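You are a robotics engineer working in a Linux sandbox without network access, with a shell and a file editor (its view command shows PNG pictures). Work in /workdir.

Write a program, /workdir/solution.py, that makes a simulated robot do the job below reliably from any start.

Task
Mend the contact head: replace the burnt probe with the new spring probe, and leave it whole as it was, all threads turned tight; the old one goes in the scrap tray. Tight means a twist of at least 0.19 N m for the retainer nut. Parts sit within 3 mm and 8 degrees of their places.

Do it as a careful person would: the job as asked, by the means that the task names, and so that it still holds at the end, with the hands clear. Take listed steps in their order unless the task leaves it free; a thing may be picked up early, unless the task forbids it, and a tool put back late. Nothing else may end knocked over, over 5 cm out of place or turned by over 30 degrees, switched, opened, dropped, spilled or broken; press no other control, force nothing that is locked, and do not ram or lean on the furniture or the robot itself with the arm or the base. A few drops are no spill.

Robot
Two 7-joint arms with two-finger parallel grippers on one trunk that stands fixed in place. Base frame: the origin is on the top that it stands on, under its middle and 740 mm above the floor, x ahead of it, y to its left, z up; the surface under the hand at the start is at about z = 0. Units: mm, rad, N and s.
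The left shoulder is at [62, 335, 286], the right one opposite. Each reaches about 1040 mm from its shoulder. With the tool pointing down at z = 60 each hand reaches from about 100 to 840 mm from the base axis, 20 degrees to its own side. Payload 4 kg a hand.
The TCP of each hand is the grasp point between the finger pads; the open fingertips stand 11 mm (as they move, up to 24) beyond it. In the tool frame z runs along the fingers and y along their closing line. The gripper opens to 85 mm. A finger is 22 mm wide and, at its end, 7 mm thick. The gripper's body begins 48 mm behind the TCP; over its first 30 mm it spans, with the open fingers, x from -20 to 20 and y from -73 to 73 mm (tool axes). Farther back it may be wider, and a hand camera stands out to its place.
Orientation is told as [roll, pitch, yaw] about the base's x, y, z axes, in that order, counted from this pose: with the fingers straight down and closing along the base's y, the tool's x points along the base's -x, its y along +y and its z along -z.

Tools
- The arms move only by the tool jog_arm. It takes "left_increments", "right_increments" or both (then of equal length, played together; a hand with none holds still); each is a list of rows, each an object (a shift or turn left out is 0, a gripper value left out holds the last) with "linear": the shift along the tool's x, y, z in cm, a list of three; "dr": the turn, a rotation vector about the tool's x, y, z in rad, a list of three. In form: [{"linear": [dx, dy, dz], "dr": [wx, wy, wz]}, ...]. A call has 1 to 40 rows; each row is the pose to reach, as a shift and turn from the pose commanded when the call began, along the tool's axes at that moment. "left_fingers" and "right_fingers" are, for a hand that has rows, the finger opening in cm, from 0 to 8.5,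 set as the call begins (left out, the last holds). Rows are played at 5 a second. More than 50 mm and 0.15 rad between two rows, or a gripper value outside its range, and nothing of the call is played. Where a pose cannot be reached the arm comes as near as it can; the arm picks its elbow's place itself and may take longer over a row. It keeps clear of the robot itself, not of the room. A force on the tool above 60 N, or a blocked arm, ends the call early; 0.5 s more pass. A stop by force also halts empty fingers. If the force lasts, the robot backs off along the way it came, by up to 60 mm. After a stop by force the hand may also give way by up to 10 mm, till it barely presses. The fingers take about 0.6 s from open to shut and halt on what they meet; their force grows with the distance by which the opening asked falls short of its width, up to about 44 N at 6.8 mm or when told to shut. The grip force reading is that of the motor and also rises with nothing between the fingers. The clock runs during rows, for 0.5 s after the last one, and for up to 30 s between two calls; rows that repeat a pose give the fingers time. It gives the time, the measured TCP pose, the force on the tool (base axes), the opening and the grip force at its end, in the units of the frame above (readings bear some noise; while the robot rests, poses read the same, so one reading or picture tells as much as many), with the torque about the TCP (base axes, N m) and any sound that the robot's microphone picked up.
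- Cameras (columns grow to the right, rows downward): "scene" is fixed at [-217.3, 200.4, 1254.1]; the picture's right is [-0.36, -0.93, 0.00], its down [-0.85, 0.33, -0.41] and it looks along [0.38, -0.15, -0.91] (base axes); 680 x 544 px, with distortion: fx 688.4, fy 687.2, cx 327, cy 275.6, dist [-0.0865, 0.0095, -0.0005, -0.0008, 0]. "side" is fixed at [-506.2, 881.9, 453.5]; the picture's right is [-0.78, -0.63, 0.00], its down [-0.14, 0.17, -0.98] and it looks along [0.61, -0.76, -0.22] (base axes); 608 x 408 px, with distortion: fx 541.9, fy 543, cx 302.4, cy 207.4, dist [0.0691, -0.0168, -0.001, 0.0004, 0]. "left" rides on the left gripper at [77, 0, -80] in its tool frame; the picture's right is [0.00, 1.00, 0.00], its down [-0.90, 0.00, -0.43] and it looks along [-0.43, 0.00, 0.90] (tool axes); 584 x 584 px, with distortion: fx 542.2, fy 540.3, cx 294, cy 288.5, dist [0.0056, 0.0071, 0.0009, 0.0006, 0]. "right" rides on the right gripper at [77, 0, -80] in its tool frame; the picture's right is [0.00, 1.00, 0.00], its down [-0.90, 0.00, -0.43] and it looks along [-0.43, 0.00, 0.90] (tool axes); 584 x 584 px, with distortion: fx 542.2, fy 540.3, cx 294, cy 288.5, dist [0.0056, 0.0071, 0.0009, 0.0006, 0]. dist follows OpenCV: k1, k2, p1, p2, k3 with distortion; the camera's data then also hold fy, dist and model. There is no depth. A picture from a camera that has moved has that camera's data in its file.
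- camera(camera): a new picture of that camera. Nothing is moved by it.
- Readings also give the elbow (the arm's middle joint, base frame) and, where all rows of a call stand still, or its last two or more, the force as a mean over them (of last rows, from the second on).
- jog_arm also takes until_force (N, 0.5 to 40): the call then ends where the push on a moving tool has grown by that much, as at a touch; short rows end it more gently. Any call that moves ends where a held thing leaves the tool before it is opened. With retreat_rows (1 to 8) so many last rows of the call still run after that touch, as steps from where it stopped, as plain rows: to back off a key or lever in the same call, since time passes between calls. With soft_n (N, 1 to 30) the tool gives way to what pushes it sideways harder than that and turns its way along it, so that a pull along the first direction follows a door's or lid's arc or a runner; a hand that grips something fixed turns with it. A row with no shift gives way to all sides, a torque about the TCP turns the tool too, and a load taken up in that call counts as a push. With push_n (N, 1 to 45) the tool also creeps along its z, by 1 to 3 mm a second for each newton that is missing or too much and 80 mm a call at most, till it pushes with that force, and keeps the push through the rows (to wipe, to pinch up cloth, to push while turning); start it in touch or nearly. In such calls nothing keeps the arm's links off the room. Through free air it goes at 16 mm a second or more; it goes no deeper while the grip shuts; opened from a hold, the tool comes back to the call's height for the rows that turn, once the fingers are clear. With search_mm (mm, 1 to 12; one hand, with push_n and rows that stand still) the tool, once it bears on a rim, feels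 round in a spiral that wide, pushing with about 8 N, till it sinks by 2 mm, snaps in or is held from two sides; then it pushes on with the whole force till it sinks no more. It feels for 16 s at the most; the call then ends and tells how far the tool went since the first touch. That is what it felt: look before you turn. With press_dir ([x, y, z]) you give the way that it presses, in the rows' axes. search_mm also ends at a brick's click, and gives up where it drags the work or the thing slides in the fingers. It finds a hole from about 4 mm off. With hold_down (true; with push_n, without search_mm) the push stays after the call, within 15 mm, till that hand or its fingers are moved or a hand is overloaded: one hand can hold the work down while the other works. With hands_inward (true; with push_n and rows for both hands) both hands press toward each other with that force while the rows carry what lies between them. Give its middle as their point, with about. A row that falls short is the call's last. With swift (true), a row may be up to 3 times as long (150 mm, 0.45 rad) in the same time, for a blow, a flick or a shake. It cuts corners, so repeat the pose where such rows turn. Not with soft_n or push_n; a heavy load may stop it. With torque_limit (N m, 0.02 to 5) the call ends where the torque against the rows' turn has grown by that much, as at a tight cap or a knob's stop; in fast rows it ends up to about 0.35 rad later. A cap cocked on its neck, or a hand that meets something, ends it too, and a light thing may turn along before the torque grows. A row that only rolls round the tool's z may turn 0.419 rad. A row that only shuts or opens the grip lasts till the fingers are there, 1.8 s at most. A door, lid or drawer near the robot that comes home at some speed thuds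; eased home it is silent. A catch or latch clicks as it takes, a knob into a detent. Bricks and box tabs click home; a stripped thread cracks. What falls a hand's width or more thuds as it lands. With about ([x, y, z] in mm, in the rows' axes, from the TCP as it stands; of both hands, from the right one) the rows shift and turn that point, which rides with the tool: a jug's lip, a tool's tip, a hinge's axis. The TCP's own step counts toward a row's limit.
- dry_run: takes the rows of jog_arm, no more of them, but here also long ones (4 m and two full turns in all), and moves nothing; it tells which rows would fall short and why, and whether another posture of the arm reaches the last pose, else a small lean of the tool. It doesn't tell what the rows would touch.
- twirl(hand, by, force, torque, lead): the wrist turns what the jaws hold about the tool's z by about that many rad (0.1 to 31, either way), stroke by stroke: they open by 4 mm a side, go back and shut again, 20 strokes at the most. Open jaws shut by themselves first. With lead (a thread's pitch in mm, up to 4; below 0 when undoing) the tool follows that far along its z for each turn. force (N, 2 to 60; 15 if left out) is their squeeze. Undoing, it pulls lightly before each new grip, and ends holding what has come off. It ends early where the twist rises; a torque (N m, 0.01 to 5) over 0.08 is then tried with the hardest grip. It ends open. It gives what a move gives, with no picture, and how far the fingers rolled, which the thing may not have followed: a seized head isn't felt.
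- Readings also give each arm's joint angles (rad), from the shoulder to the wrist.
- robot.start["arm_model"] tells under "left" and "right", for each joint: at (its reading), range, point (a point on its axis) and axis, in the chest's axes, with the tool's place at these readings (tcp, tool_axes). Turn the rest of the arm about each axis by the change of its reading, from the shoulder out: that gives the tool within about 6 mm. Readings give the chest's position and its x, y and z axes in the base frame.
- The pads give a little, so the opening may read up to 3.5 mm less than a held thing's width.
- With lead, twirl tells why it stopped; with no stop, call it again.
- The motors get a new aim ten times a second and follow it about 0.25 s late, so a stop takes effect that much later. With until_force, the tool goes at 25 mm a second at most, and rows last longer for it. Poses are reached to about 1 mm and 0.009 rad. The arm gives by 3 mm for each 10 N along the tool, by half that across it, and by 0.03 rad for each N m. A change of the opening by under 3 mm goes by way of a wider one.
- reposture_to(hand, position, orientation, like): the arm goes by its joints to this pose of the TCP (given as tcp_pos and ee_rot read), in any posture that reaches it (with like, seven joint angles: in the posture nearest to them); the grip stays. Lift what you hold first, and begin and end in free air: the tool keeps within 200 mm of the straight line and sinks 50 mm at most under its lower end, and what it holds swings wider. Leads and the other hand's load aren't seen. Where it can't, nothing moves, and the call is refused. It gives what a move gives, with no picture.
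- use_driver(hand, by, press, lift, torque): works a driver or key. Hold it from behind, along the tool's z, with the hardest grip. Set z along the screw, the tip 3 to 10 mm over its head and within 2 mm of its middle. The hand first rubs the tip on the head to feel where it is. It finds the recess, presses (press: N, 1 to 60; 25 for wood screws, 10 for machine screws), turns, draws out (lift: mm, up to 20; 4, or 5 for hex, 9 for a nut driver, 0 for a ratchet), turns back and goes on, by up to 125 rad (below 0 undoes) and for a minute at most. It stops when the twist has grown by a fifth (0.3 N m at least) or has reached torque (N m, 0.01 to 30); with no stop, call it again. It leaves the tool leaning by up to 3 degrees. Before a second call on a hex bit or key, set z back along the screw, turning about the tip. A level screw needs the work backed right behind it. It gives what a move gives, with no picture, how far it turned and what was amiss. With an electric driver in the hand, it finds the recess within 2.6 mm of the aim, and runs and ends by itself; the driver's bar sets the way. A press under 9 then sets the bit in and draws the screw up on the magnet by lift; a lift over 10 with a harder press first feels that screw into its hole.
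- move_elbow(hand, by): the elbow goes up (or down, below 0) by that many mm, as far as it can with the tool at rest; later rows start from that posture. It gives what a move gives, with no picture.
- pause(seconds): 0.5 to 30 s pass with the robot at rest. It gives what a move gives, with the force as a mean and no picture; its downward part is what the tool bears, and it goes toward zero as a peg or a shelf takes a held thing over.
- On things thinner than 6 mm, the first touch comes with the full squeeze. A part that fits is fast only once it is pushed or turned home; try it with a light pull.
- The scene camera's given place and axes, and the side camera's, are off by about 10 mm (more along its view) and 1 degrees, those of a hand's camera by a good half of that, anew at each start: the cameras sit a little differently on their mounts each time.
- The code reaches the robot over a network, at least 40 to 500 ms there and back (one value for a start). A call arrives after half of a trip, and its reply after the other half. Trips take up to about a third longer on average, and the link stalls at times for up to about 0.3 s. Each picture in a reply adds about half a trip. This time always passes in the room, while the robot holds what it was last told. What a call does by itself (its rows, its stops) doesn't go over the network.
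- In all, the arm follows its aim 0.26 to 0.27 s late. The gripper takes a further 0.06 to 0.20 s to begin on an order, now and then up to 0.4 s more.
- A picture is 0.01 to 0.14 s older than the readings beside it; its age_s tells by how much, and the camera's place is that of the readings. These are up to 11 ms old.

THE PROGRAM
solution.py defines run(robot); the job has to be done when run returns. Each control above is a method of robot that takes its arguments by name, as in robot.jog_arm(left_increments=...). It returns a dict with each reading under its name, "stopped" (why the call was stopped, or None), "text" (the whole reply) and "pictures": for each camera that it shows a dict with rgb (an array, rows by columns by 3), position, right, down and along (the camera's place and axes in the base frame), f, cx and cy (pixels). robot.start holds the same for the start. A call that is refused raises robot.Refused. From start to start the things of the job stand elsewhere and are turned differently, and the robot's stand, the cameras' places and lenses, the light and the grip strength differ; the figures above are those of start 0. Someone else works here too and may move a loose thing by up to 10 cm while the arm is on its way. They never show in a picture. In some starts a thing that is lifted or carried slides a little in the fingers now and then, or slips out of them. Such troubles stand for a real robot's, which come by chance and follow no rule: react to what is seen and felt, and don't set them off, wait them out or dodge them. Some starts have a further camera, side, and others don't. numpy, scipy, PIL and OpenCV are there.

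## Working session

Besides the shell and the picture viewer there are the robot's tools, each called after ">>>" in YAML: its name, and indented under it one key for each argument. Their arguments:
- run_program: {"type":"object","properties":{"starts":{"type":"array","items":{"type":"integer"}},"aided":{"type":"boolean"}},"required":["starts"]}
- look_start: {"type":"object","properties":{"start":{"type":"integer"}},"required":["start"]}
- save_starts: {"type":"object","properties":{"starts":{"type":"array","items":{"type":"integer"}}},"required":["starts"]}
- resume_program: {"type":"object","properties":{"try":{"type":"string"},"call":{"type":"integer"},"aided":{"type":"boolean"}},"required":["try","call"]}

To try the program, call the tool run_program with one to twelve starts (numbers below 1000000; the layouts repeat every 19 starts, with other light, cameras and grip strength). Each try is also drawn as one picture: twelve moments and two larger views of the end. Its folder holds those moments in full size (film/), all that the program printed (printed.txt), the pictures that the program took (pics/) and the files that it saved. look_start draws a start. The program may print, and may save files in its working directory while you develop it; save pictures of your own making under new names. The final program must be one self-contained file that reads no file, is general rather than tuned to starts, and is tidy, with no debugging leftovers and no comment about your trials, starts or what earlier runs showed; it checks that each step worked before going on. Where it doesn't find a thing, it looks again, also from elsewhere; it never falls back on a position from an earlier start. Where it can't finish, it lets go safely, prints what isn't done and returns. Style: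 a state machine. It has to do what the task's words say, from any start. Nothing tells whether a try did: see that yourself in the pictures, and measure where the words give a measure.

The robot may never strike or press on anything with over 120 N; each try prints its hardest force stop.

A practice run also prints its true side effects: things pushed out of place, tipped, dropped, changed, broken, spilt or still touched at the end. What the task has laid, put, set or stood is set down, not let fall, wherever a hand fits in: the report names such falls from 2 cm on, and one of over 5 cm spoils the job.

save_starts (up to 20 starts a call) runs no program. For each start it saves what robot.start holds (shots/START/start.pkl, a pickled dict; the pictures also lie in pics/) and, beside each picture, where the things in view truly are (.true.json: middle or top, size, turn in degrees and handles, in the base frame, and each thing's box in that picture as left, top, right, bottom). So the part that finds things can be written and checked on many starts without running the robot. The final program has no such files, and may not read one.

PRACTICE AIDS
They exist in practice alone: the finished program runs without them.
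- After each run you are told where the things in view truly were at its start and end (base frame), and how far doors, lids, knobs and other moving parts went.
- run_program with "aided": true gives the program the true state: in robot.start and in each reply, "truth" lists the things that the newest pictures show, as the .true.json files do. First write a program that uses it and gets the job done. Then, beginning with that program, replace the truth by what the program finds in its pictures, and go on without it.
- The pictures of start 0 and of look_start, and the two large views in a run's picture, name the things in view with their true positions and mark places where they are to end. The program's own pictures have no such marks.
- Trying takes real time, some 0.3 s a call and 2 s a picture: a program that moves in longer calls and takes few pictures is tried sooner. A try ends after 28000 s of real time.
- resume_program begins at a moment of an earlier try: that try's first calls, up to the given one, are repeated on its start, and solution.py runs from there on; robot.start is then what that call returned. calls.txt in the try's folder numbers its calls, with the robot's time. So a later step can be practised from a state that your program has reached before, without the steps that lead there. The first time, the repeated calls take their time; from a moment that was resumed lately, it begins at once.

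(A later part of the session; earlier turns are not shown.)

```bash
cd /workdir && ls -la . src dev && wc -l src/*.py && cat build.sh && cat src/a_base.py src/b_parts.py
```

```text
.:
total 144
drwxr-xr-x 10 agent agent  4096 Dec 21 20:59 .
drwxr-xr-x 22 root  root   4096 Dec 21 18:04 ..
-rwxr-xr-x  1 agent agent   198 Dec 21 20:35 build.sh
drwxr-xr-x  2 agent agent  4096 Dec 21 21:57 dev
drwxr-xr-x  2 agent agent  4096 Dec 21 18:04 pics
drwxr-xr-x 50 agent agent  4096 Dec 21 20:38 runs
drwxr-xr-x 21 agent agent  4096 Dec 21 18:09 shots
-rw-r--r--  1 agent agent 99466 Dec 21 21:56 solution.py
drwxr-xr-x  2 agent agent  4096 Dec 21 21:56 src
drwxr-xr-x  2 agent agent  4096 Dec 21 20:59 src_v1
drwxr-xr-x  3 agent agent  4096 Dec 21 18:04 start0
drwxr-xr-x  2 agent agent  4096 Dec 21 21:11 v

dev:
total 132
drwxr-xr-x  2 agent agent 4096 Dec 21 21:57 .
drwxr-xr-x 10 agent agent 4096 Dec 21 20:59 ..
-rw-r--r--  1 agent agent  540 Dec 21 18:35 a1.py
-rw-r--r--  1 agent agent 2532 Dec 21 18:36 a2.py
-rw-r--r--  1 agent agent 1530 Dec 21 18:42 a3.py
-rw-r--r--  1 agent agent 1668 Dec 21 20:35 collect.py
-rw-r--r--  1 agent agent 1409 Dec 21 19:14 data.py
-rw-r--r--  1 agent agent 1160 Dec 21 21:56 drop.py
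-rw-r--r--  1 agent agent  708 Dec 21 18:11 e1.py
-rw-r--r--  1 agent agent 1636 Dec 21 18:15 e2.py
-rw-r--r--  1 agent agent 1136 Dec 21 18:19 e3.py
-rw-r--r--  1 agent agent 1908 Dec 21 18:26 e4.py
-rw-r--r--  1 agent agent  831 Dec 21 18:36 e5.py
-rw-r--r--  1 agent agent  883 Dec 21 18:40 e6.py
-rw-r--r--  1 agent agent 1921 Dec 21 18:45 e7.py
-rw-r--r--  1 agent agent  502 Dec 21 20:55 f2.py
-rw-r--r--  1 agent agent 1544 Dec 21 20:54 fallen.py
-rw-r--r--  1 agent agent 1178 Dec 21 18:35 geo.py
-rw-r--r--  1 agent agent 6447 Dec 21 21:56 hook.py
-rw-r--r--  1 agent agent 2501 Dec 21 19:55 lib.py
-rw-r--r--  1 agent agent 1255 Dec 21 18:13 mont.py
-rw-r--r--  1 agent agent  682 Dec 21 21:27 moved.py
-rw-r--r--  1 agent agent  530 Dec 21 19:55 show.py
-rw-r--r--  1 agent agent  652 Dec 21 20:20 slides.py
-rw-r--r--  1 agent agent 1434 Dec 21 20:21 stats.py
-rw-r--r--  1 agent agent 1925 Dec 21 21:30 t1.py
-rw-r--r--  1 agent agent 1449 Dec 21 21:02 t2.py
-rw-r--r--  1 agent agent 1633 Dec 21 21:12 t3.py
-rw-r--r--  1 agent agent 1159 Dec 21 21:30 t4.py
-rw-r--r--  1 agent agent 2518 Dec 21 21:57 t5.py
-rw-r--r--  1 agent agent    9 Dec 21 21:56 two.py
-rw-r--r--  1 agent agent 3425 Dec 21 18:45 xlib.py

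src:
total 120
drwxr-xr-x  2 agent agent  4096 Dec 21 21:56 .
drwxr-xr-x 10 agent agent  4096 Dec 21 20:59 ..
-rw-r--r--  1 agent agent  2618 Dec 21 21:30 a_base.py
-rw-r--r--  1 agent agent  8271 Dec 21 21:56 b_parts.py
-rw-r--r--  1 agent agent  6032 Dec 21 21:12 c_view.py
-rw-r--r--  1 agent agent 10238 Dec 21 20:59 d_fit.py
-rw-r--r--  1 agent agent  7638 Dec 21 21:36 d_sight.py
-rw-r--r--  1 agent agent 12435 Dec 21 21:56 e_arm.py
-rw-r--r--  1 agent agent  3841 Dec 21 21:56 f_space.py
-rw-r--r--  1 agent agent 11023 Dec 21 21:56 g_place.py
-rw-r--r--  1 agent agent 10111 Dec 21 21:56 h_hand.py
-rw-r--r--  1 agent agent  8983 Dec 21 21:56 i_keep.py
-rw-r--r--  1 agent agent 11829 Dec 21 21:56 j_job.py
   83 src/a_base.py
  177 src/b_parts.py
  109 src/c_view.py
  192 src/d_fit.py
  126 src/d_sight.py
  257 src/e_arm.py
   80 src/f_space.py
  213 src/g_place.py
  207 src/h_hand.py
  161 src/i_keep.py
  283 src/j_job.py
 1888 total
#!/bin/bash
cd /workdir
cat src/?_*.py > solution.py
for f in "$@"; do cat dev/$f.py >> solution.py; done
python3 -c "import ast;ast.parse(open('/workdir/solution.py').read())" && wc -l solution.py
"""Mend the contact head: swap its burnt probe for the new one and close it again.

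Units are mm, rad and N. A pose is a 4 x 4 matrix in the base frame, whose
z = 0 is the bench top. A part's own frame has its origin in the middle of its
underside, x along its length and z up. A stance is a tool pose with a level
closing line, given as (x, y, z, heading, tilt): the heading is the side on
which the hand camera stands, and the tilt swings the fingers toward that side.
"""
import itertools

import cv2
import numpy as np
from scipy.optimize import least_squares
from scipy.spatial.transform import Rotation


class Trouble(Exception):
    """A step did not work. Its weight counts against the program's patience."""

    def __init__(self, reason, weight=1):
        super().__init__(reason)
        self.weight = weight


# ---------------------------------------------------------------- geometry

def frame(x=0.0, y=0.0, z=0.0, yaw=0.0, pitch=0.0, roll=0.0):
    """The pose at (x, y, z), turned about z, then its own y, then its own x."""
    pose = np.eye(4)
    pose[:3, :3] = Rotation.from_euler('ZYX', [yaw, pitch, roll]).as_matrix()
    pose[:3, 3] = x, y, z
    return pose


def moved(pose, points):
    return np.asarray(points, float) @ pose[:3, :3].T + pose[:3, 3]


def carried(poses, points):
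    """The same points moved by each of several poses."""
    return points @ poses[..., :3, :3].swapaxes(-1, -2) + poses[..., None, :3, 3]


def inverse(pose):
    return np.linalg.inv(pose)


def wrap(angle, period=2 * np.pi):
    return (angle + period / 2) % period - period / 2


def yaw_of(pose):
    return np.arctan2(pose[1, 0], pose[0, 0])


def length(vectors):
    return np.linalg.norm(vectors, axis=-1)


def tool_poses(stances):
    """The tool's pose for each stance."""
    stances = np.asarray(stances, float)
    ch, sh = np.cos(stances[..., 3]), np.sin(stances[..., 3])
    ct, st = np.cos(stances[..., 4]), np.sin(stances[..., 4])
    poses = np.zeros(stances.shape[:-1] + (4, 4))
    poses[..., :3, 0] = np.stack([ch * ct, sh * ct, st], -1)
    poses[..., :2, 1] = np.stack([sh, -ch], -1)
    poses[..., :3, 2] = np.stack([ch * st, sh * st, -ct], -1)
    poses[..., :3, 3] = stances[..., :3]
    poses[..., 3, 3] = 1
    return poses


def stance_of(poses):
    """The stance nearest to each tool pose."""
    return np.concatenate([poses[..., :3, 3], np.arctan2(poses[..., 0, 1:2], -poses[..., 1, 1:2]),
                           np.arctan2(poses[..., 2, 0:1], -poses[..., 2, 2:3])], -1)


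def raised(stances, by):
    return np.asarray(stances, float) + np.array([0, 0, by, 0, 0])


# ---------------------------------------------------------------- the things of the job

FINGER_PLAY = 22.0   # how much wider than a part the fingers open for it


def prism(outline, bottom, top):
    return np.array([[x, y, z] for z in (bottom, top) for x, y in outline], float)


def slab(long, wide, bottom, top, chamfer=0.0):
    a, b = long / 2, wide / 2
    corner = [(a, b - chamfer), (a - chamfer, b)] if chamfer else [(a, b)]
    return prism([(x * i, y * j) for x, y in corner for i in (1, -1) for j in (1, -1)], bottom, top)


def drum(radius, bottom, top, x=0.0, y=0.0):
    angles = np.linspace(0, 2 * np.pi, 24, endpoint=False)
    return prism(np.c_[x + radius * np.cos(angles), y + radius * np.sin(angles)], bottom, top)


def lattice(xs, ys, zs):
    return np.array(list(itertools.product(xs, ys, zs)), float)


class Shape:
    """A thing as a few convex pieces, and the colour that tells it from the bench.

    A solid is (pose, half sizes, rounding): a box that the hand has to keep clear of.
    """

    root = np.array([0, 0, 12.0])   # the solids reach this far into what they stand on

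    def __init__(self, name, colour, pieces):
        self.name, self.colour, self.pieces = name, colour, pieces
        self.bounds = [(piece.min(0), piece.max(0)) for piece in pieces]
        self.corners = np.concatenate(pieces)
        self.size = np.ptp(self.corners, axis=0)
        self.middle = np.array([0, 0, self.size[2] / 2])
        self.round = abs(self.size[0] - self.size[1]) < 0.1

    def at(self, pose):
        return [moved(pose, piece) for piece in self.pieces]

    def face(self, pose):
        """The pieces that show in the shape's colour at this pose."""
        return self.pieces

    def solids(self, pose):
        return [(pose @ frame(*(low + high - self.root) / 2), (high - low + self.root) / 2, 0.0) for low, high in self.bounds]


class Part(Shape):
    """A shape that is handled.

    tips: how far over its underside the fingers end when it stands upright.
    holds: where the pads find a hold when they close along its y, and along its z.
    leans: the (pitch, roll) in degrees at which it also rests on the bench, the easiest to set upright first.
    """

    root = np.zeros(3)

    def __init__(self, name, colour, pieces, tips, holds, leans):
        super().__init__(name, colour, pieces)
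        self.tips, self.holds = tips, dict(zip((1, 2), holds))
        self.width, self.opening = self.size[1], self.size[1] + FINGER_PLAY
        self.ribs = self.corners[::3] if self.round else np.concatenate([self.corners * [k, 1, 1] for k in (1, 0.6, 0.2)])
        between = np.concatenate([np.linspace(piece[:, None], piece, 13).reshape(-1, 3) for piece in pieces])
        self.filling = between[np.unique(np.round(between * 16 / self.size.max()), axis=0, return_index=True)[1]]
        turns = [frame(pitch=pitch, roll=roll) @ frame(*-self.middle) for pitch, roll in np.radians([(0, 0), *leans])]
        self.rests = [frame(z=-moved(turn, self.corners)[:, 2].min()) @ turn for turn in turns]

    def turned(self, pose, yaw=0.0, roll=0.0):
        """A pose turned about the part's own middle."""
        return pose @ frame(*self.middle, yaw, 0, roll) @ frame(*-self.middle)

    def likeness(self, pose, known):
        """Of the poses with the same outline as this one, the nearest to a known pose; if round, one with y level."""
        if self.round:
            return self.turned(pose, np.arctan2(pose[2, 1], pose[2, 0]))
        return max((self.turned(pose, yaw, roll) for yaw in (0, np.pi) for roll in (0, np.pi)),
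                   key=lambda twin: twin[:3, 2] @ known[:3, 2] + 0.3 * twin[:3, 0] @ known[:3, 0])

    def pinched(self, grip):
        """The pose in the tool frame that closing pads make of this one, and the axis that they close along."""
        axis = 2 if abs(grip[1, 2]) > 0.7 else 1
        if self.round and axis == 1:
            grip = self.turned(grip, np.arctan2(-grip[1, 0], grip[1, 1]))
        turn = np.eye(4)
        turn[:3, :3] = Rotation.from_rotvec(np.cross(grip[:3, axis], [0, np.sign(grip[1, axis]), 0])).as_matrix()
        middle = moved(grip, self.middle)
        return frame(middle[0], 0, middle[2]) @ turn @ frame(*-middle) @ grip, axis


class Probe(Part):
    def __init__(self, name, colour):
        super().__init__(name, colour, [drum(6, 0, 30), np.r_[drum(2.5, 30, 43), drum(1, 46, 46)]], 17.5,
                         [lattice([0], [0], range(1, 30)), lattice((-2, 2), (-2, 2), [23])], [(90, 0)])


class Nut(Part):
    """A knurled drum on a collar. Where it does not face upward it mirrors the bench, and so does not show."""

    def __init__(self):
        super().__init__('nut', 'grey', [drum(7.7, 0, 10), drum(12, 10, 23)], 9.3,
                         [lattice([0], [0], range(11, 23)), lattice(range(-6, 7, 3), range(-6, 7, 3), [11.5])],
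                         [(67, 0), (90, 0), (180, 0)])
        self.top, self.underside = [drum(12, 23, 23)], [self.pieces[0], drum(12, 10, 10)]

    def face(self, pose):
        up = pose[2, :3]
        if abs(up[2]) > 0.95:
            return self.top if up[2] > 0 else self.underside
        return [piece[(piece[:, :2] @ up[:2] > -3) | (up[2] * (piece[:, 2] - piece[:, 2].mean()) > 1)]
                for piece in self.pieces]


class Tray(Shape):
    FLOOR = 4.0

    def __init__(self):
        super().__init__('scrap tray', 'orange', [slab(130, 100, 0, 30, 6)])
        self.walls = ([slab(10, 102, 0, 30) + [x, 0, 0] for x in (-61, 61)]
                      + [slab(132, 10, 0, 30) + [0, y, 0] for y in (-46, 46)])

    def solids(self, pose):
        return ([(pose @ frame(x), np.array([4, 50, 30]), 0.0) for x in (-61, 61)]
                + [(pose @ frame(0, y), np.array([65, 4, 30]), 0.0) for y in (-46, 46)]
                + [(pose, np.array([65, 50, self.FLOOR]), 0.0)])


class Leaflet(Shape):
    """A sheet that leans back from its front edge, the local x axis, onto a leg."""

    LEAN = 0.47

    def __init__(self):
        self.sheet = frame(roll=-self.LEAN)
        super().__init__('leaflet', 'paper', [moved(self.sheet, slab(420, 1, 0, 297))])
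        self.wedge = np.r_[self.corners, slab(430, 200, 0, 0) + [0, 97, 0]]

    def solids(self, pose):
        return [(pose @ self.sheet @ frame(0, 1, 148), np.array([210, 2, 149]), 0.0),
                (pose @ frame(0, 140, 80), np.array([210, 55, 80]), 0.0),
                (pose @ frame(0, 105, 10), np.array([210, 90, 10]), 0.0)]


GUARD = Part('guard', 'haze', [np.r_[slab(146, 40, 0, 58, 3), slab(140, 34, 62, 62, 3)]], 38.0,
             [lattice(range(-70, 71, 5), [0], range(3, 59, 5)), lattice((-71, 71), range(-17, 18), [31])],
             [(90, 0), (0, 90), (0, 180)])
RETAINER = Part('retainer', 'green', [slab(130, 24, 0, 10, 4)], 1.8,
                [lattice(range(-60, 61, 3), [0], (2, 5, 8)), lattice(range(-60, 61, 4), (-9, -3, 3, 9), [5])], [])
NUT = Nut()
OLD, NEW = Probe('burnt probe', 'brown'), Probe('new probe', 'brass')
TRAY = Tray()
BLOCK = Shape('spares block', 'paper', [slab(60, 44, 0, 16)])
HEAD = Shape('contact head', 'thing', [slab(208, 72, 0, 10, 6), slab(156, 52, 10, 40, 3),
                                       slab(136, 32, 40, 46, 3), slab(16, 92, 14, 30), drum(4, 46, 80)])
LEAFLET = Leaflet()

SOCKETS = (-52.0, -26.0, 26.0, 52.0)                                     # along the head
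SEATED = [Probe('probe', 'brass') for _ in SOCKETS]
SEATS = {GUARD: 40.0, NUT: 72.0, RETAINER: 62.0, OLD: 32.0, NEW: 32.0}   # heights on the head
NUT_ON_STUD = 79.5                                                       # its height before the thread has caught
BOLTS = [drum(4.8, 11.2, 11.2, x, y) for x in (-92.0, 92.0) for y in (-24.0, 24.0)]


def with_leaflet(*shapes):
    return {shape: shape.pieces for shape in shapes} | {LEAFLET: [LEAFLET.wedge]}


# For each part, the things whose colour may be taken for it, and the pieces of them to leave out of a search.
LOOKALIKES = {GUARD: with_leaflet(HEAD, RETAINER, NUT, OLD, NEW, *SEATED)
              | {TRAY: [slab(160, 130, 0, 36)], BLOCK: [slab(84, 68, 0, 20)]},
              NUT: with_leaflet(HEAD, BLOCK, GUARD), RETAINER: with_leaflet(),
              OLD: with_leaflet() | {TRAY: TRAY.walls}, NEW: with_leaflet(*SEATED)}
```

```bash
cd /workdir && cat src/e_arm.py src/f_space.py
```

```text
# ---------------------------------------------------------------- arms

READING_AXES = np.diag([-1.0, 1.0, -1.0])   # the tool's axes where its turn reads zero
WIDE_OPEN = 85.0
OVER_ALL = 330.0                            # a height of the TCP that clears all things on the bench
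CROSSING = 32


class Arm:
    """One arm: its readings, its reach and its moves."""

    def __init__(self, robot, side):
        self.robot, self.side = robot, side
        start, model = robot.start, robot.start['arm_model'][side]
        chest = np.eye(4)
        chest[:3, :3] = np.transpose(start['chest axes'])
        chest[:3, 3] = start['chest position']
        self.model_joints = np.array(model['at'])
        self.limits = np.array(model['range']).T
        self.points = moved(chest, model['point'])
        self.axes = np.array(model['axis']) @ chest[:3, :3].T
        self.axes /= length(self.axes)[:, None]
        self.model_tool = np.eye(4)
        self.model_tool[:3, :3] = np.transpose(model['tool_axes'])
        self.model_tool[:3, 3] = model['tcp']
        self.model_tool = chest @ self.model_tool
        self.shoulder = np.r_[self.points[0, :2], self.points[1, 2]]
        self.upper, self.fore, self.hand = length(np.diff(
            [*self.points[[1, 3, 5]], self.model_tool[:3, 3]], axis=0))
        self.roll_sense = np.sign(self.axes[6] @ self.model_tool[:3, 2])
        self.read(start)
        self.aim = self.pose.copy()
        self.opening = self.width
        self.home = raised(self.stance, max(0.0, 380 - self.stance[2]))
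        self.mount = inverse(self.pose) @ camera_pose(start['pictures'][side])
        self.parked = False

    def read(self, reply):
        side = self.side
        self.pose = np.eye(4)
        self.pose[:3, :3] = Rotation.from_euler('xyz', reply[side + '_ee_rot']).as_matrix() @ READING_AXES
        self.pose[:3, 3] = reply[side + '_tcp_pos']
        self.stance = stance_of(self.pose)
        self.width = reply[side + '_width']
        self.force = np.array(reply.get(side + '_mean force', reply[side + '_force']))
        self.moment = np.array(reply[side + '_moment'])
        self.joints = np.array(reply[side + '_joint angles'])
        self.elbow = np.array(reply[side + '_elbow'])

    def call(self, control, **arguments):
        reply = getattr(self.robot, control)(**arguments)
        self.read(reply)
        return reply

    def settle(self):
        self.call('pause', seconds=0.5)

    def twirl(self, **options):
        """Turn what is between the fingers; gives the reply's text."""
        reply = self.call('twirl', hand=self.side, **options)
        self.aim = self.pose.copy()
        return reply['text']

    def look(self):
        self.settle()
        return View(self.robot.camera(camera=self.side)['pictures'][self.side], self)

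    # Reach

    def links(self, stances):
        """Elbow and wrist for each stance with the elbow up, and whether the arm gets there."""
        poses = tool_poses(stances)
        along = poses[..., :3, 2]
        wrist = poses[..., :3, 3] - self.hand * along
        span = wrist - self.shoulder
        reach, radius = length(span), np.maximum(length(span[..., :2]), 1)
        cosine = (self.upper ** 2 + reach ** 2 - self.fore ** 2) / (2 * self.upper * reach)
        rise = np.arctan2(span[..., 2], radius) + np.arccos(np.clip(cosine, -1, 1))
        elbow = self.shoulder + self.upper * np.concatenate(
            [span[..., :2] * (np.cos(rise) / radius)[..., None], np.sin(rise)[..., None]], -1)
        forearm = np.einsum('...i,...ij->...j', wrist - elbow, poses[..., :3, :3]) / self.fore
        bend = np.arccos(np.clip(forearm[..., 2], -1, 1))
        roll = np.arctan2(forearm[..., 1], forearm[..., 0])
        slack = np.minimum.reduce([(reach - 256) / 100, (722 - reach) / 100, (radius - 180) / 100,
                                   (length(poses[..., :2, 3] - self.shoulder[:2]) - 150) / 100,
                                   1.92 - bend, bend - 0.3, 2.5 - np.abs(roll)])
        return elbow, wrist, slack

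    def azimuth(self, points):
        points = np.asarray(points)
        return np.arctan2(points[..., 1] - self.shoulder[1], points[..., 0] - self.shoulder[0])

    def chain(self, joints):
        """The tool's pose, the elbow and the wrist at these joint angles."""
        poses = [np.eye(4)]
        for point, axis, turn in zip(self.points, self.axes, joints - self.model_joints):
            step = np.eye(4)
            step[:3, :3] = Rotation.from_rotvec(axis * turn).as_matrix()
            step[:3, 3] = point - step[:3, :3] @ point
            poses.append(poses[-1] @ step)
        return poses[7] @ self.model_tool, moved(poses[3], self.points[3]), moved(poses[5], self.points[5])

    def posture(self, stance):
        """Joint angles that reach a stance with the elbow up."""
        goal, azimuth = tool_poses(stance), self.azimuth(stance)

        def misfit(joints):
            error = inverse(goal) @ self.chain(joints)[0]
            return np.r_[error[:3, 3], 300 * Rotation.from_matrix(error[:3, :3]).as_rotvec(), 30 * joints[2]]

        guess = [azimuth * self.axes[0, 2], 0.3, 0, 1.6, 0, 1.3, -self.roll_sense * wrap(stance[3] - azimuth)]
        return least_squares(misfit, np.clip(guess, *(0.95 * self.limits)), bounds=self.limits).x

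    def routes(self, goal):
        """Ways to a stance in batches, the shortest first: up, across by way of a third place, down.

        Each way is a list of stances from over the aim to the goal; the first CROSSING of them lead across.
        """
        ends = np.array([stance_of(self.aim), goal])
        rolled = -self.roll_sense * self.joints[6]
        twists = ends[:, 3] - self.azimuth(ends)
        ends[:, 3] = rolled + wrap(twists[0] - rolled), wrap(twists[1])
        heights, detours = np.arange(ends[:, 2].min(), max(OVER_ALL, ends[:, 2].min() + 1), 25), range(-240, 241, 60)
        knots = []
        for height, x, y, share in itertools.product(heights, detours, detours, (0.5, 0.0, 1.0)):
            first, last = np.maximum(ends, [-np.inf, -np.inf, height, -np.inf, -np.inf])
            between = first + (last - first) * [0.5, 0.5, 0.5, share, share] + [x, y, 0, 0, 0]
            knots.append([ends[0], first, between, last, ends[1]])
        knots = np.array(knots)
        knots = knots[np.argsort(length(np.diff(knots, axis=1) * [1, 1, 1, 30, 30]).sum(1), kind='stable')]
        for batch in np.array_split(knots, len(knots) // 60):
            ways = np.concatenate([np.linspace(batch[:, k], batch[:, k + 1], count, axis=1)
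                                   for k, count in ((1, CROSSING // 2), (2, CROSSING // 2), (3, 8))], axis=1)
            ways[..., 3] += self.azimuth(ways)
            yield ways

    def can_follow(self, ways):
        """Whether each way is in reach and does not swing round while the upper arm stands upright."""
        elbow, wrist, slack = self.links(ways)
        outward = wrist[..., :2] - self.shoulder[:2]
        lean = ((elbow[..., :2] - self.shoulder[:2]) * outward).sum(-1) / length(outward) / self.upper
        swing = (np.abs(wrap(np.diff(self.azimuth(wrist)))) * (lean[:, 1:] < 0.15)).sum(1)
        return (swing < 0.25) & (slack.min(1) > min(0.0, self.links(stance_of(self.aim))[2] - 0.03))

    # Moves

    def rows(self, poses):
        steps = inverse(self.aim) @ np.asarray(poses)
        return [{'linear': (step[:3, 3] / 10).tolist(),
                 'dr': Rotation.from_matrix(step[:3, :3]).as_rotvec().tolist()} for step in steps]

    def play(self, poses, opening=None, **stops):
        """Play tool poses as rows; if one of the stops asked for ended the move, gives the reason."""
        for first in range(0, len(poses), 40):
            batch, options = poses[first:first + 40], dict(stops)
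            if opening is not None:
                self.opening = opening
                options[self.side + '_fingers'] = opening / 10
            reply = self.call('jog_arm', **{self.side + '_increments': self.rows(batch)}, **options)
            if reply['stopped']:
                self.aim = self.pose.copy()
                if not stops or 'left the tool' in reply['stopped']:
                    raise Trouble(f'the {self.side} arm was stopped: {reply["stopped"]}')
                return reply['stopped']
            self.aim = np.array(batch[-1])
        return ''

    def follow(self, legs, step=40.0, **options):
        """Go along lists of stances in rows of about this length, pausing at the end of each."""
        poses = []
        for leg in legs:
            leg = np.array(leg, float)
            leg[:, 3] = np.unwrap(leg[:, 3])
            change = np.diff(leg, axis=0)
            effort = np.r_[0, np.cumsum(np.maximum(length(change[:, :3]) / step, length(change[:, 3:]) / 0.13))]
            if effort[-1] > 1e-3:
                marks = np.linspace(0, effort[-1], int(effort[-1]) + 2)
                rows = np.transpose([np.interp(marks, effort, column) for column in leg.T])
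                poses += [*tool_poses(rows[1:]), *tool_poses(leg[[-1, -1]])]
        return self.play(poses or [tool_poses(legs[-1][-1])], **options)

    def line(self, goal, step=40.0, **options):
        return self.follow([[stance_of(self.aim), goal]], step, **options)

    def lift(self, by, step=40.0, **options):
        return self.line(raised(stance_of(self.aim), by), step, **options)

    def feel_down(self, height, force=4.0, step=1.5):
        """Sink to this height of the TCP; gives whether something stopped the tool on the way."""
        goal = stance_of(self.aim)
        goal[2] = height
        touched = self.line(goal, step, until_force=force)
        if touched:
            self.settle()
            self.aim = tool_poses(np.r_[goal[:2], self.stance[2], goal[3:]])
        return touched

    def feel_for(self, height, below):
        """Sink till the tool is stopped, which is due at this height of the TCP; gives whether it was."""
        return self.feel_down(height + 12, 4, 5) or self.feel_down(height - below, 3)

    def trim(self, goal):
        """Correct what a move in free air has left of its way to a stance."""
        for _ in range(4):
            self.settle()
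            error = self.stance - goal
            if length(error[:2]) < 0.8 and abs(error[2]) < 1.2 and length(wrap(error[3:])) < 0.012:
                return
            if length(wrap(error[3:])) >= 0.012:
                self.aim = self.pose.copy()
            self.aim[:3, 3] = self.stance[:3]
            self.line(goal, 10)
        self.settle()
        if length(self.stance[:3] - goal[:3]) > 3:
            raise Trouble(f'the {self.side} arm does not reach its goal')

    def fingers(self, opening):
        self.play([self.aim], opening)
        self.settle()

    def keep_elbow_up(self):
        if abs(self.joints[2]) > 0.45:
            self.call('move_elbow', hand=self.side, by=200)

    def reposture(self, pose, joints):
        """Go to a pose by the joints; gives whether the arm found a way."""
        turn = Rotation.from_matrix(pose[:3, :3] @ READING_AXES).as_euler('xyz')
        try:
            reply = self.call('reposture_to', hand=self.side, position=pose[:3, 3].tolist(),
                              orientation=turn.tolist(), like=np.asarray(joints).tolist())
        except self.robot.Refused:
            return False
        self.aim = np.array(self.pose if reply['stopped'] else pose)
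        if reply['stopped']:
            raise Trouble(f'the {self.side} arm was stopped: {reply["stopped"]}')
        return True

    def rise(self, height=OVER_ALL):
        if self.aim[2, 3] < height:
            self.lift(height - self.aim[2, 3])

    def park(self):
        """Hold the hand high over the way from the shoulder to where it stood."""
        if not self.parked:
            self.rise()
            joints = np.array([self.azimuth(self.home) * self.axes[0, 2], 0, 0, 0.4, 0, 1.9, self.joints[6]])
            self.parked = self.reposture(self.chain(joints)[0], joints)

    def ready(self):
        """Bring the hand over its starting place with the elbow up and the wrist in mid range."""
        self.rise()
        stance = np.r_[self.home[:3], self.azimuth(self.home), 0]
        if not self.reposture(tool_poses(stance), self.posture(stance)) and self.parked:
            raise Trouble(f'the {self.side} arm finds no way down to the bench')
        self.parked = False


# ---------------------------------------------------------------- clearance

def rod(start, end, radius):
    """A solid is (pose, half sizes, rounding): this one is a capsule."""
    start, end = np.asarray(start, float), np.asarray(end, float)
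    way = end - start
    pose = frame(*(start + end) / 2, np.arctan2(way[1], way[0]), np.arctan2(-way[2], length(way[:2])))
    return pose, np.array([length(way) / 2, 0, 0]), radius


TRUNK = [rod((0, 0, 0), (0, 0, 40), 54), (frame(-25, 0, 85), np.array([100, 30, 18]), 0.0),
         rod((0, 0, 100), (-190, 0, 800), 24), (frame(-100, 0, 950), np.array([90, 140, 90]), 0.0)]
BENCH = frame(z=-500), np.array([3000, 3000, 500]), 0.0


def gaps(points, solids):
    """The distance from each point to the nearest solid."""
    nearest = np.full(np.shape(points)[:-1], np.inf)
    for pose, half, rounding in solids:
        excess = np.abs((points - pose[:3, 3]) @ pose[:3, :3]) - half
        nearest = np.minimum(nearest, length(np.maximum(excess, 0)) + np.minimum(excess.max(-1), 0) - rounding)
    return nearest


def finger_tip(opening):
    """How far the fingertips stand beyond the TCP."""
    return np.interp(opening, [12, 25, 40, 60, 85], [24.2, 23.9, 22.6, 19.0, 11.0])


def hand_balls(opening):
    """Balls (x, y, z, radius) that cover the hand, in the tool frame."""
    side, tip = opening / 2, finger_tip(opening)
    half = [(x, side + 3.5, tip - 3, 3.6) for x in (-8, 0, 8)] + [(x, side + 5, tip - 14, 6) for x in (-5.5, 5.5)]
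    half += [(0, side + 10, tip - 29, 12), (0, side + 14, tip - 45, 19), (0, side / 2 + 32, -45, 21),
             (0, side / 4 + 46, -68, 21), (0, 18, -62, 21), (60, 26, -154, 28)]
    middle = [(0, 0, -105, 42), (0, 0, -150, 48), (0, 0, -205, 50), (0, 0, -260, 50), (0, 0, -310, 55),
              (83, 0, -103, 28), (50, 0, -105, 22), (-42, 0, -107, 26)]
    return np.array(half + [(x, -y, z, r) for x, y, z, r in half] + middle, float)


def load_balls(part, grip):
    """Balls that cover a part held at this pose in the tool frame."""
    radius = min(part.size[1:]) / 2
    spots = [np.linspace(low + radius, high - radius, int((high - low) / radius / 1.5) + 1)
             if high - low > 2 * radius else [(low + high) / 2]
             for low, high in zip(part.corners.min(0), part.corners.max(0))]
    centres = moved(grip, list(itertools.product(*spots)))
    return np.c_[centres, np.full(len(centres), radius)]


def clearance(arm, stances, balls, solids):
    """The least gap of hand and forearm at each stance."""
    centres = carried(tool_poses(stances), balls[:, :3])
    elbow, wrist, _ = arm.links(stances)
    forearm = np.stack([wrist + (elbow - wrist) * share for share in (0.25, 0.5, 0.75, 1.0)], -2)
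    return np.minimum((gaps(centres, solids) - balls[:, 3]).min(-1), (gaps(forearm, solids) - 52).min(-1))


def tip_height(tools, opening):
    """How far the fingers' lowest corner is over the bench at each tool pose."""
    return tools[..., 2, 3] + finger_tip(opening) * tools[..., 2, 2] - 11 * np.abs(tools[..., 2, 0])


def bench_gap(tools, opening):
    """The like for the whole hand, whose body is to keep farther off; far below zero unless it points down."""
    body = hand_balls(opening)
    body = body[body[:, 2] < -30]
    gap = np.minimum(tip_height(tools, opening), (carried(tools, body[:, :3])[..., 2] - body[:, 3]).min(-1) - 6)
    return np.where((np.abs(tools[..., 2, 1]) < 0.06) & (tools[..., 2, 2] < -0.36), gap, -999)


def arm_solids(arm, moving):
    """What an arm puts in the way: its column, and when it stands by also its links."""
    solids = [rod(arm.shoulder * [1, 1, 0], arm.shoulder, 54)]
    if not moving:
        _, elbow, wrist = arm.chain(arm.joints)
        solids += [rod(arm.shoulder, elbow, 56), rod(elbow, wrist, 52), rod(wrist, arm.pose[:3, 3], 80)]
    return solids
```

```bash
cd /workdir && cat src/h_hand.py
```

```text
# ---------------------------------------------------------------- handling parts

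HOVER = 70.0     # the height over a grasp from which a part is looked at
PITCH = 1.25     # of the nut's thread


class Handler(Workplace):
    """Picks parts up, carries them and sets them down, and checks each of these."""

    def __init__(self, robot):
        super().__init__(robot)
        self.on_head = set()
        self.socket = 0.0        # where along the head the burnt probe sits
        self.shunned = []        # places on the bench that have proved unfit for a part
        self.fumbles = 0         # troubles since the fingers last got hold of a part

    def seat(self, part, turn=0.0):
        return self.where[HEAD] @ frame(self.socket if part in (OLD, NEW) else 0, 0, SEATS[part], turn)

    def mount(self, part, top=None):
        """Note that a part sits on the head, with its top at its proper height or at this one."""
        self.where[part] = self.seat(part)
        if top:
            self.where[part][2, 3] = top - part.size[2]
        self.on_head.add(part)

    def head_top(self):
        return max(piece[:, 2].max() for shape in (HEAD, *self.on_head) for piece in shape.at(self.where[shape]))

    def feel_top(self, pose, point):
        """The height at which the shut fingers meet something near a point of a part; lower than it if they don't."""
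        tip = finger_tip(0)
        stances = np.array([[*moved(pose, point) + [0, 0, tip], yaw_of(pose) + turn * np.pi / 2, 0] for turn in range(4)])
        stances = stances[np.argsort(self.awkwardness(stances))]
        stance = stances[self.travel_to_one(raised(stances, HOVER), 0)]
        self.arm.feel_for(stance[2], 12)
        height = self.arm.stance[2] - tip
        self.arm.line(raised(stance, HOVER), 15)
        return height

    def feel_guard_on_head(self):
        """The heights felt over the two ends of the guard's seat."""
        return np.array([self.feel_top(self.seat(GUARD), [x, 0, GUARD.size[2]]) for x in (-50, 50)])

    # Taking

    def grasps(self, part, tilt=0.0):
        """The stances with room that put the pads on an upright part, the easiest first."""
        pose, mounted = self.where[part], part in self.on_head
        count = 24 if part is NUT or part.round and not mounted else 2
        stances = np.array([[*pose[:3, 3], yaw_of(pose) + turn, tilt] for turn in np.arange(count) * 2 * np.pi / count])
        stances[:, 2] += part.tips + 11 * abs(np.sin(tilt)) + 6 * np.cos(tilt)
        stances[:, :3] -= (finger_tip(part.width) - 6) * tool_poses(stances)[:, :3, 2]
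        skip = [HEAD, *self.on_head] if mounted else [part]
        room = self.room(np.linspace(stances, raised(stances, HOVER), 4), hand_balls(part.opening), skip).min(0)
        sight = self.line_of_sight(raised(stances, HOVER), moved(pose, part.middle), skip)
        cost = self.awkwardness(stances) + 0.4 * np.maximum(0, 15 - room) + 0.15 * np.maximum(0, 15 - sight)
        if not part.round:
            cost += 2 * self.awkwardness(stance_of(self.seat(part) @ inverse(pose) @ tool_poses(stances)))
        return stances[[index for index in np.argsort(cost) if room[index] > 2]]

    def take(self, part, tilt=0.0):
        """Take an upright part off the head or the bench."""
        stances = self.grasps(part, tilt)
        stance = stances[self.travel_to_one(raised(stances, HOVER), part.opening)]
        if part not in self.on_head:
            before = self.where[part]
            self.confirm(part)
            stance[:2] += self.where[part][:2, 3] - before[:2, 3]
            stance[3] += 0 if part.round else wrap(yaw_of(self.where[part]) - yaw_of(before))
        self.reach_down(part, stance)
        if part is NUT and part in self.on_head:
            self.unscrew()
        self.close_on(part)
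        self.draw_out()

    def reach_down(self, part, stance):
        """Bring the open fingers from over a part down round it."""
        self.arm.line(raised(stance, HOVER), 5)
        self.arm.trim(raised(stance, HOVER))
        if self.arm.feel_down(stance[2], 6, 5):
            raise Trouble(f'the fingers met something over the {part.name}')
        self.arm.trim(stance)

    def unscrew(self):
        """Turn the nut between the fingers till it is off its thread."""
        arm, pose = self.arm, self.where[NUT]
        gripped = arm.stance[2] - pose[2, 3]
        for _ in range(6):
            arm.twirl(by=-31, force=25, lead=-PITCH)
            pose[2, 3] = arm.stance[2] - gripped
            if arm.width < NUT.width + 3:
                return
        raise Trouble('the nut does not come off its thread')

    def close_on(self, part):
        self.arm.fingers(0)
        grip, axis = part.pinched(inverse(self.arm.pose) @ self.where[part])
        if abs(self.arm.width - part.size[axis]) > 3.5:
            raise Trouble(f'the fingers did not close on the {part.name}')
        self.load, self.grip, self.span, self.fumbles = part, grip, part.size[axis], 0
        self.on_head.discard(part)
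        del self.where[part]

    def load_pose(self):
        return self.arm.pose @ self.grip

    def holding(self):
        return self.arm.width > self.span - 4

    def check_hold(self):
        if not self.holding():
            raise Trouble(f'the {self.load.name} has left the fingers')

    def draw_out(self):
        """Lift the load straight up, clear of the head if it is at the head; let it be if it sticks."""
        part, corners = self.load, moved(self.load_pose(), self.load.corners)
        at_head = gaps(moved(self.load_pose(), part.filling) * [1, 1, 0], HEAD.solids(self.where[HEAD])).min() < 5
        rise = max(6.0, (self.head_top() + 4 if at_head else 16) - corners[:, 2].min())
        if self.arm.lift(rise, 4, until_force=20):
            self.release(8)
            raise Trouble(f'the {part.name} does not come free')
        self.arm.lift(14, 10)
        self.check_hold()

    # Setting down

    def holds_for(self, poses):
        """The stances that bring the load to these poses."""
        return stance_of(poses @ inverse(self.grip))

    def bring_over(self, poses, height):
        """Carry the load to this height over the first of these poses that can be got to; gives that pose."""
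        pose = poses[self.travel_to_one(raised(self.holds_for(poses), height))]
        self.check_hold()
        return pose

    def release(self, by):
        part, self.load = self.load, None
        self.where[part] = self.load_pose()
        self.arm.fingers(min(WIDE_OPEN, self.span + by))

    def let_go(self):
        """Open the fingers on a load that rests, and leave it upward."""
        self.release(FINGER_PLAY)
        self.arm.lift(HOVER, 15)

    def set_down(self, pose):
        """Lower the load from over a pose on a level surface till it rests there, and leave it."""
        part, stance = self.load, self.holds_for(pose)
        touched = self.arm.feel_for(stance[2], 25)
        self.check_hold()
        if not touched or self.arm.stance[2] > stance[2] + 9:
            self.shunned.append(pose[:3, 3])
            raise Trouble(f'the {part.name} did not come to rest where it should')
        reached = self.load_pose()
        self.let_go()
        self.where[part] = frame(yaw=yaw_of(reached @ inverse(pose))) @ pose
        self.where[part][:2, 3] = reached[:2, 3]

    def parking_places(self, rest):
        """Poses like this one on bare bench near the head where the load is in nothing's way, the best first."""
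        part, head = self.load, self.where[HEAD]
        ticks = np.arange(-400, 401, 16)
        places = moved(head, lattice(ticks, ticks, [0]))
        for place in self.shunned:
            places = places[length(places[:, :2] - place[:2]) > 50]
        turns = np.array([frame(yaw=self.arm.stance[3] - self.holds_for(rest)[3] + yaw) @ rest
                          for yaw in np.arange(8) * np.pi / 4])
        rings = np.array([np.r_[outer_points(part.at(turn), 12), inner_points(part.at(turn)) * [1, 1, 0]] for turn in turns])
        points = places[:, None, None] + rings
        apart = gaps(points, TRUNK + [solid for shape, pose in self.where.items() for solid in shape.solids(pose)]).min(-1)
        if NEW in self.where and NEW not in self.on_head:
            apart = np.minimum(apart, gaps(points, NEW.solids(self.where[NEW])).min(-1) - 30)
        place, turn = np.nonzero(self.bare(points).all(-1) & (apart > 12))
        poses = turns[turn]
        poses[:, :3, 3] += places[place]
        stances = self.holds_for(poses)
        room = self.room(np.linspace(stances, raised(stances, HOVER), 3), hand_balls(self.span + FINGER_PLAY)).min(0)
        sight = self.line_of_sight(raised(stances, HOVER), places[place], ())
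        cost = (length(places[place] - head[:3, 3]) + 25 * self.awkwardness(stances)
                + 4 * (np.maximum(0, 45 - apart[place, turn]) + np.maximum(0, 40 - room) + np.maximum(0, 30 - sight)))
        return poses[[index for index in np.argsort(cost) if room[index] > 16]]

    def put_on_head(self, turns, rest):
        """Lower the load onto the head, turned by one of these angles; its underside has to sink to the height rest."""
        arm, part = self.arm, self.load
        seats = np.array([self.seat(part, turn) for turn in turns])
        seats[:, 2, 3] = rest
        cost = self.awkwardness(self.holds_for(seats)) + (0 if part.round else 10 * np.asarray(turns))
        over = self.head_top() + 8 - rest
        stance = self.holds_for(self.bring_over(seats[np.argsort(cost)], over + 10))
        arm.line(raised(stance, over), 5)
        arm.trim(raised(stance, over))
        for _ in range(3):
            if not arm.feel_down(stance[2] - 6, 5):
                break
            if part is GUARD and arm.stance[2] < stance[2] + 4.5:
                arm.feel_down(stance[2] - 10, 20, 1)
            self.check_hold()
            if arm.stance[2] < stance[2] + 2.5:
                return
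            arm.play([arm.aim] * 3, push_n=8, search_mm=4)
        self.check_hold()
        raise Trouble(f'the {part.name} does not go into its place')
```

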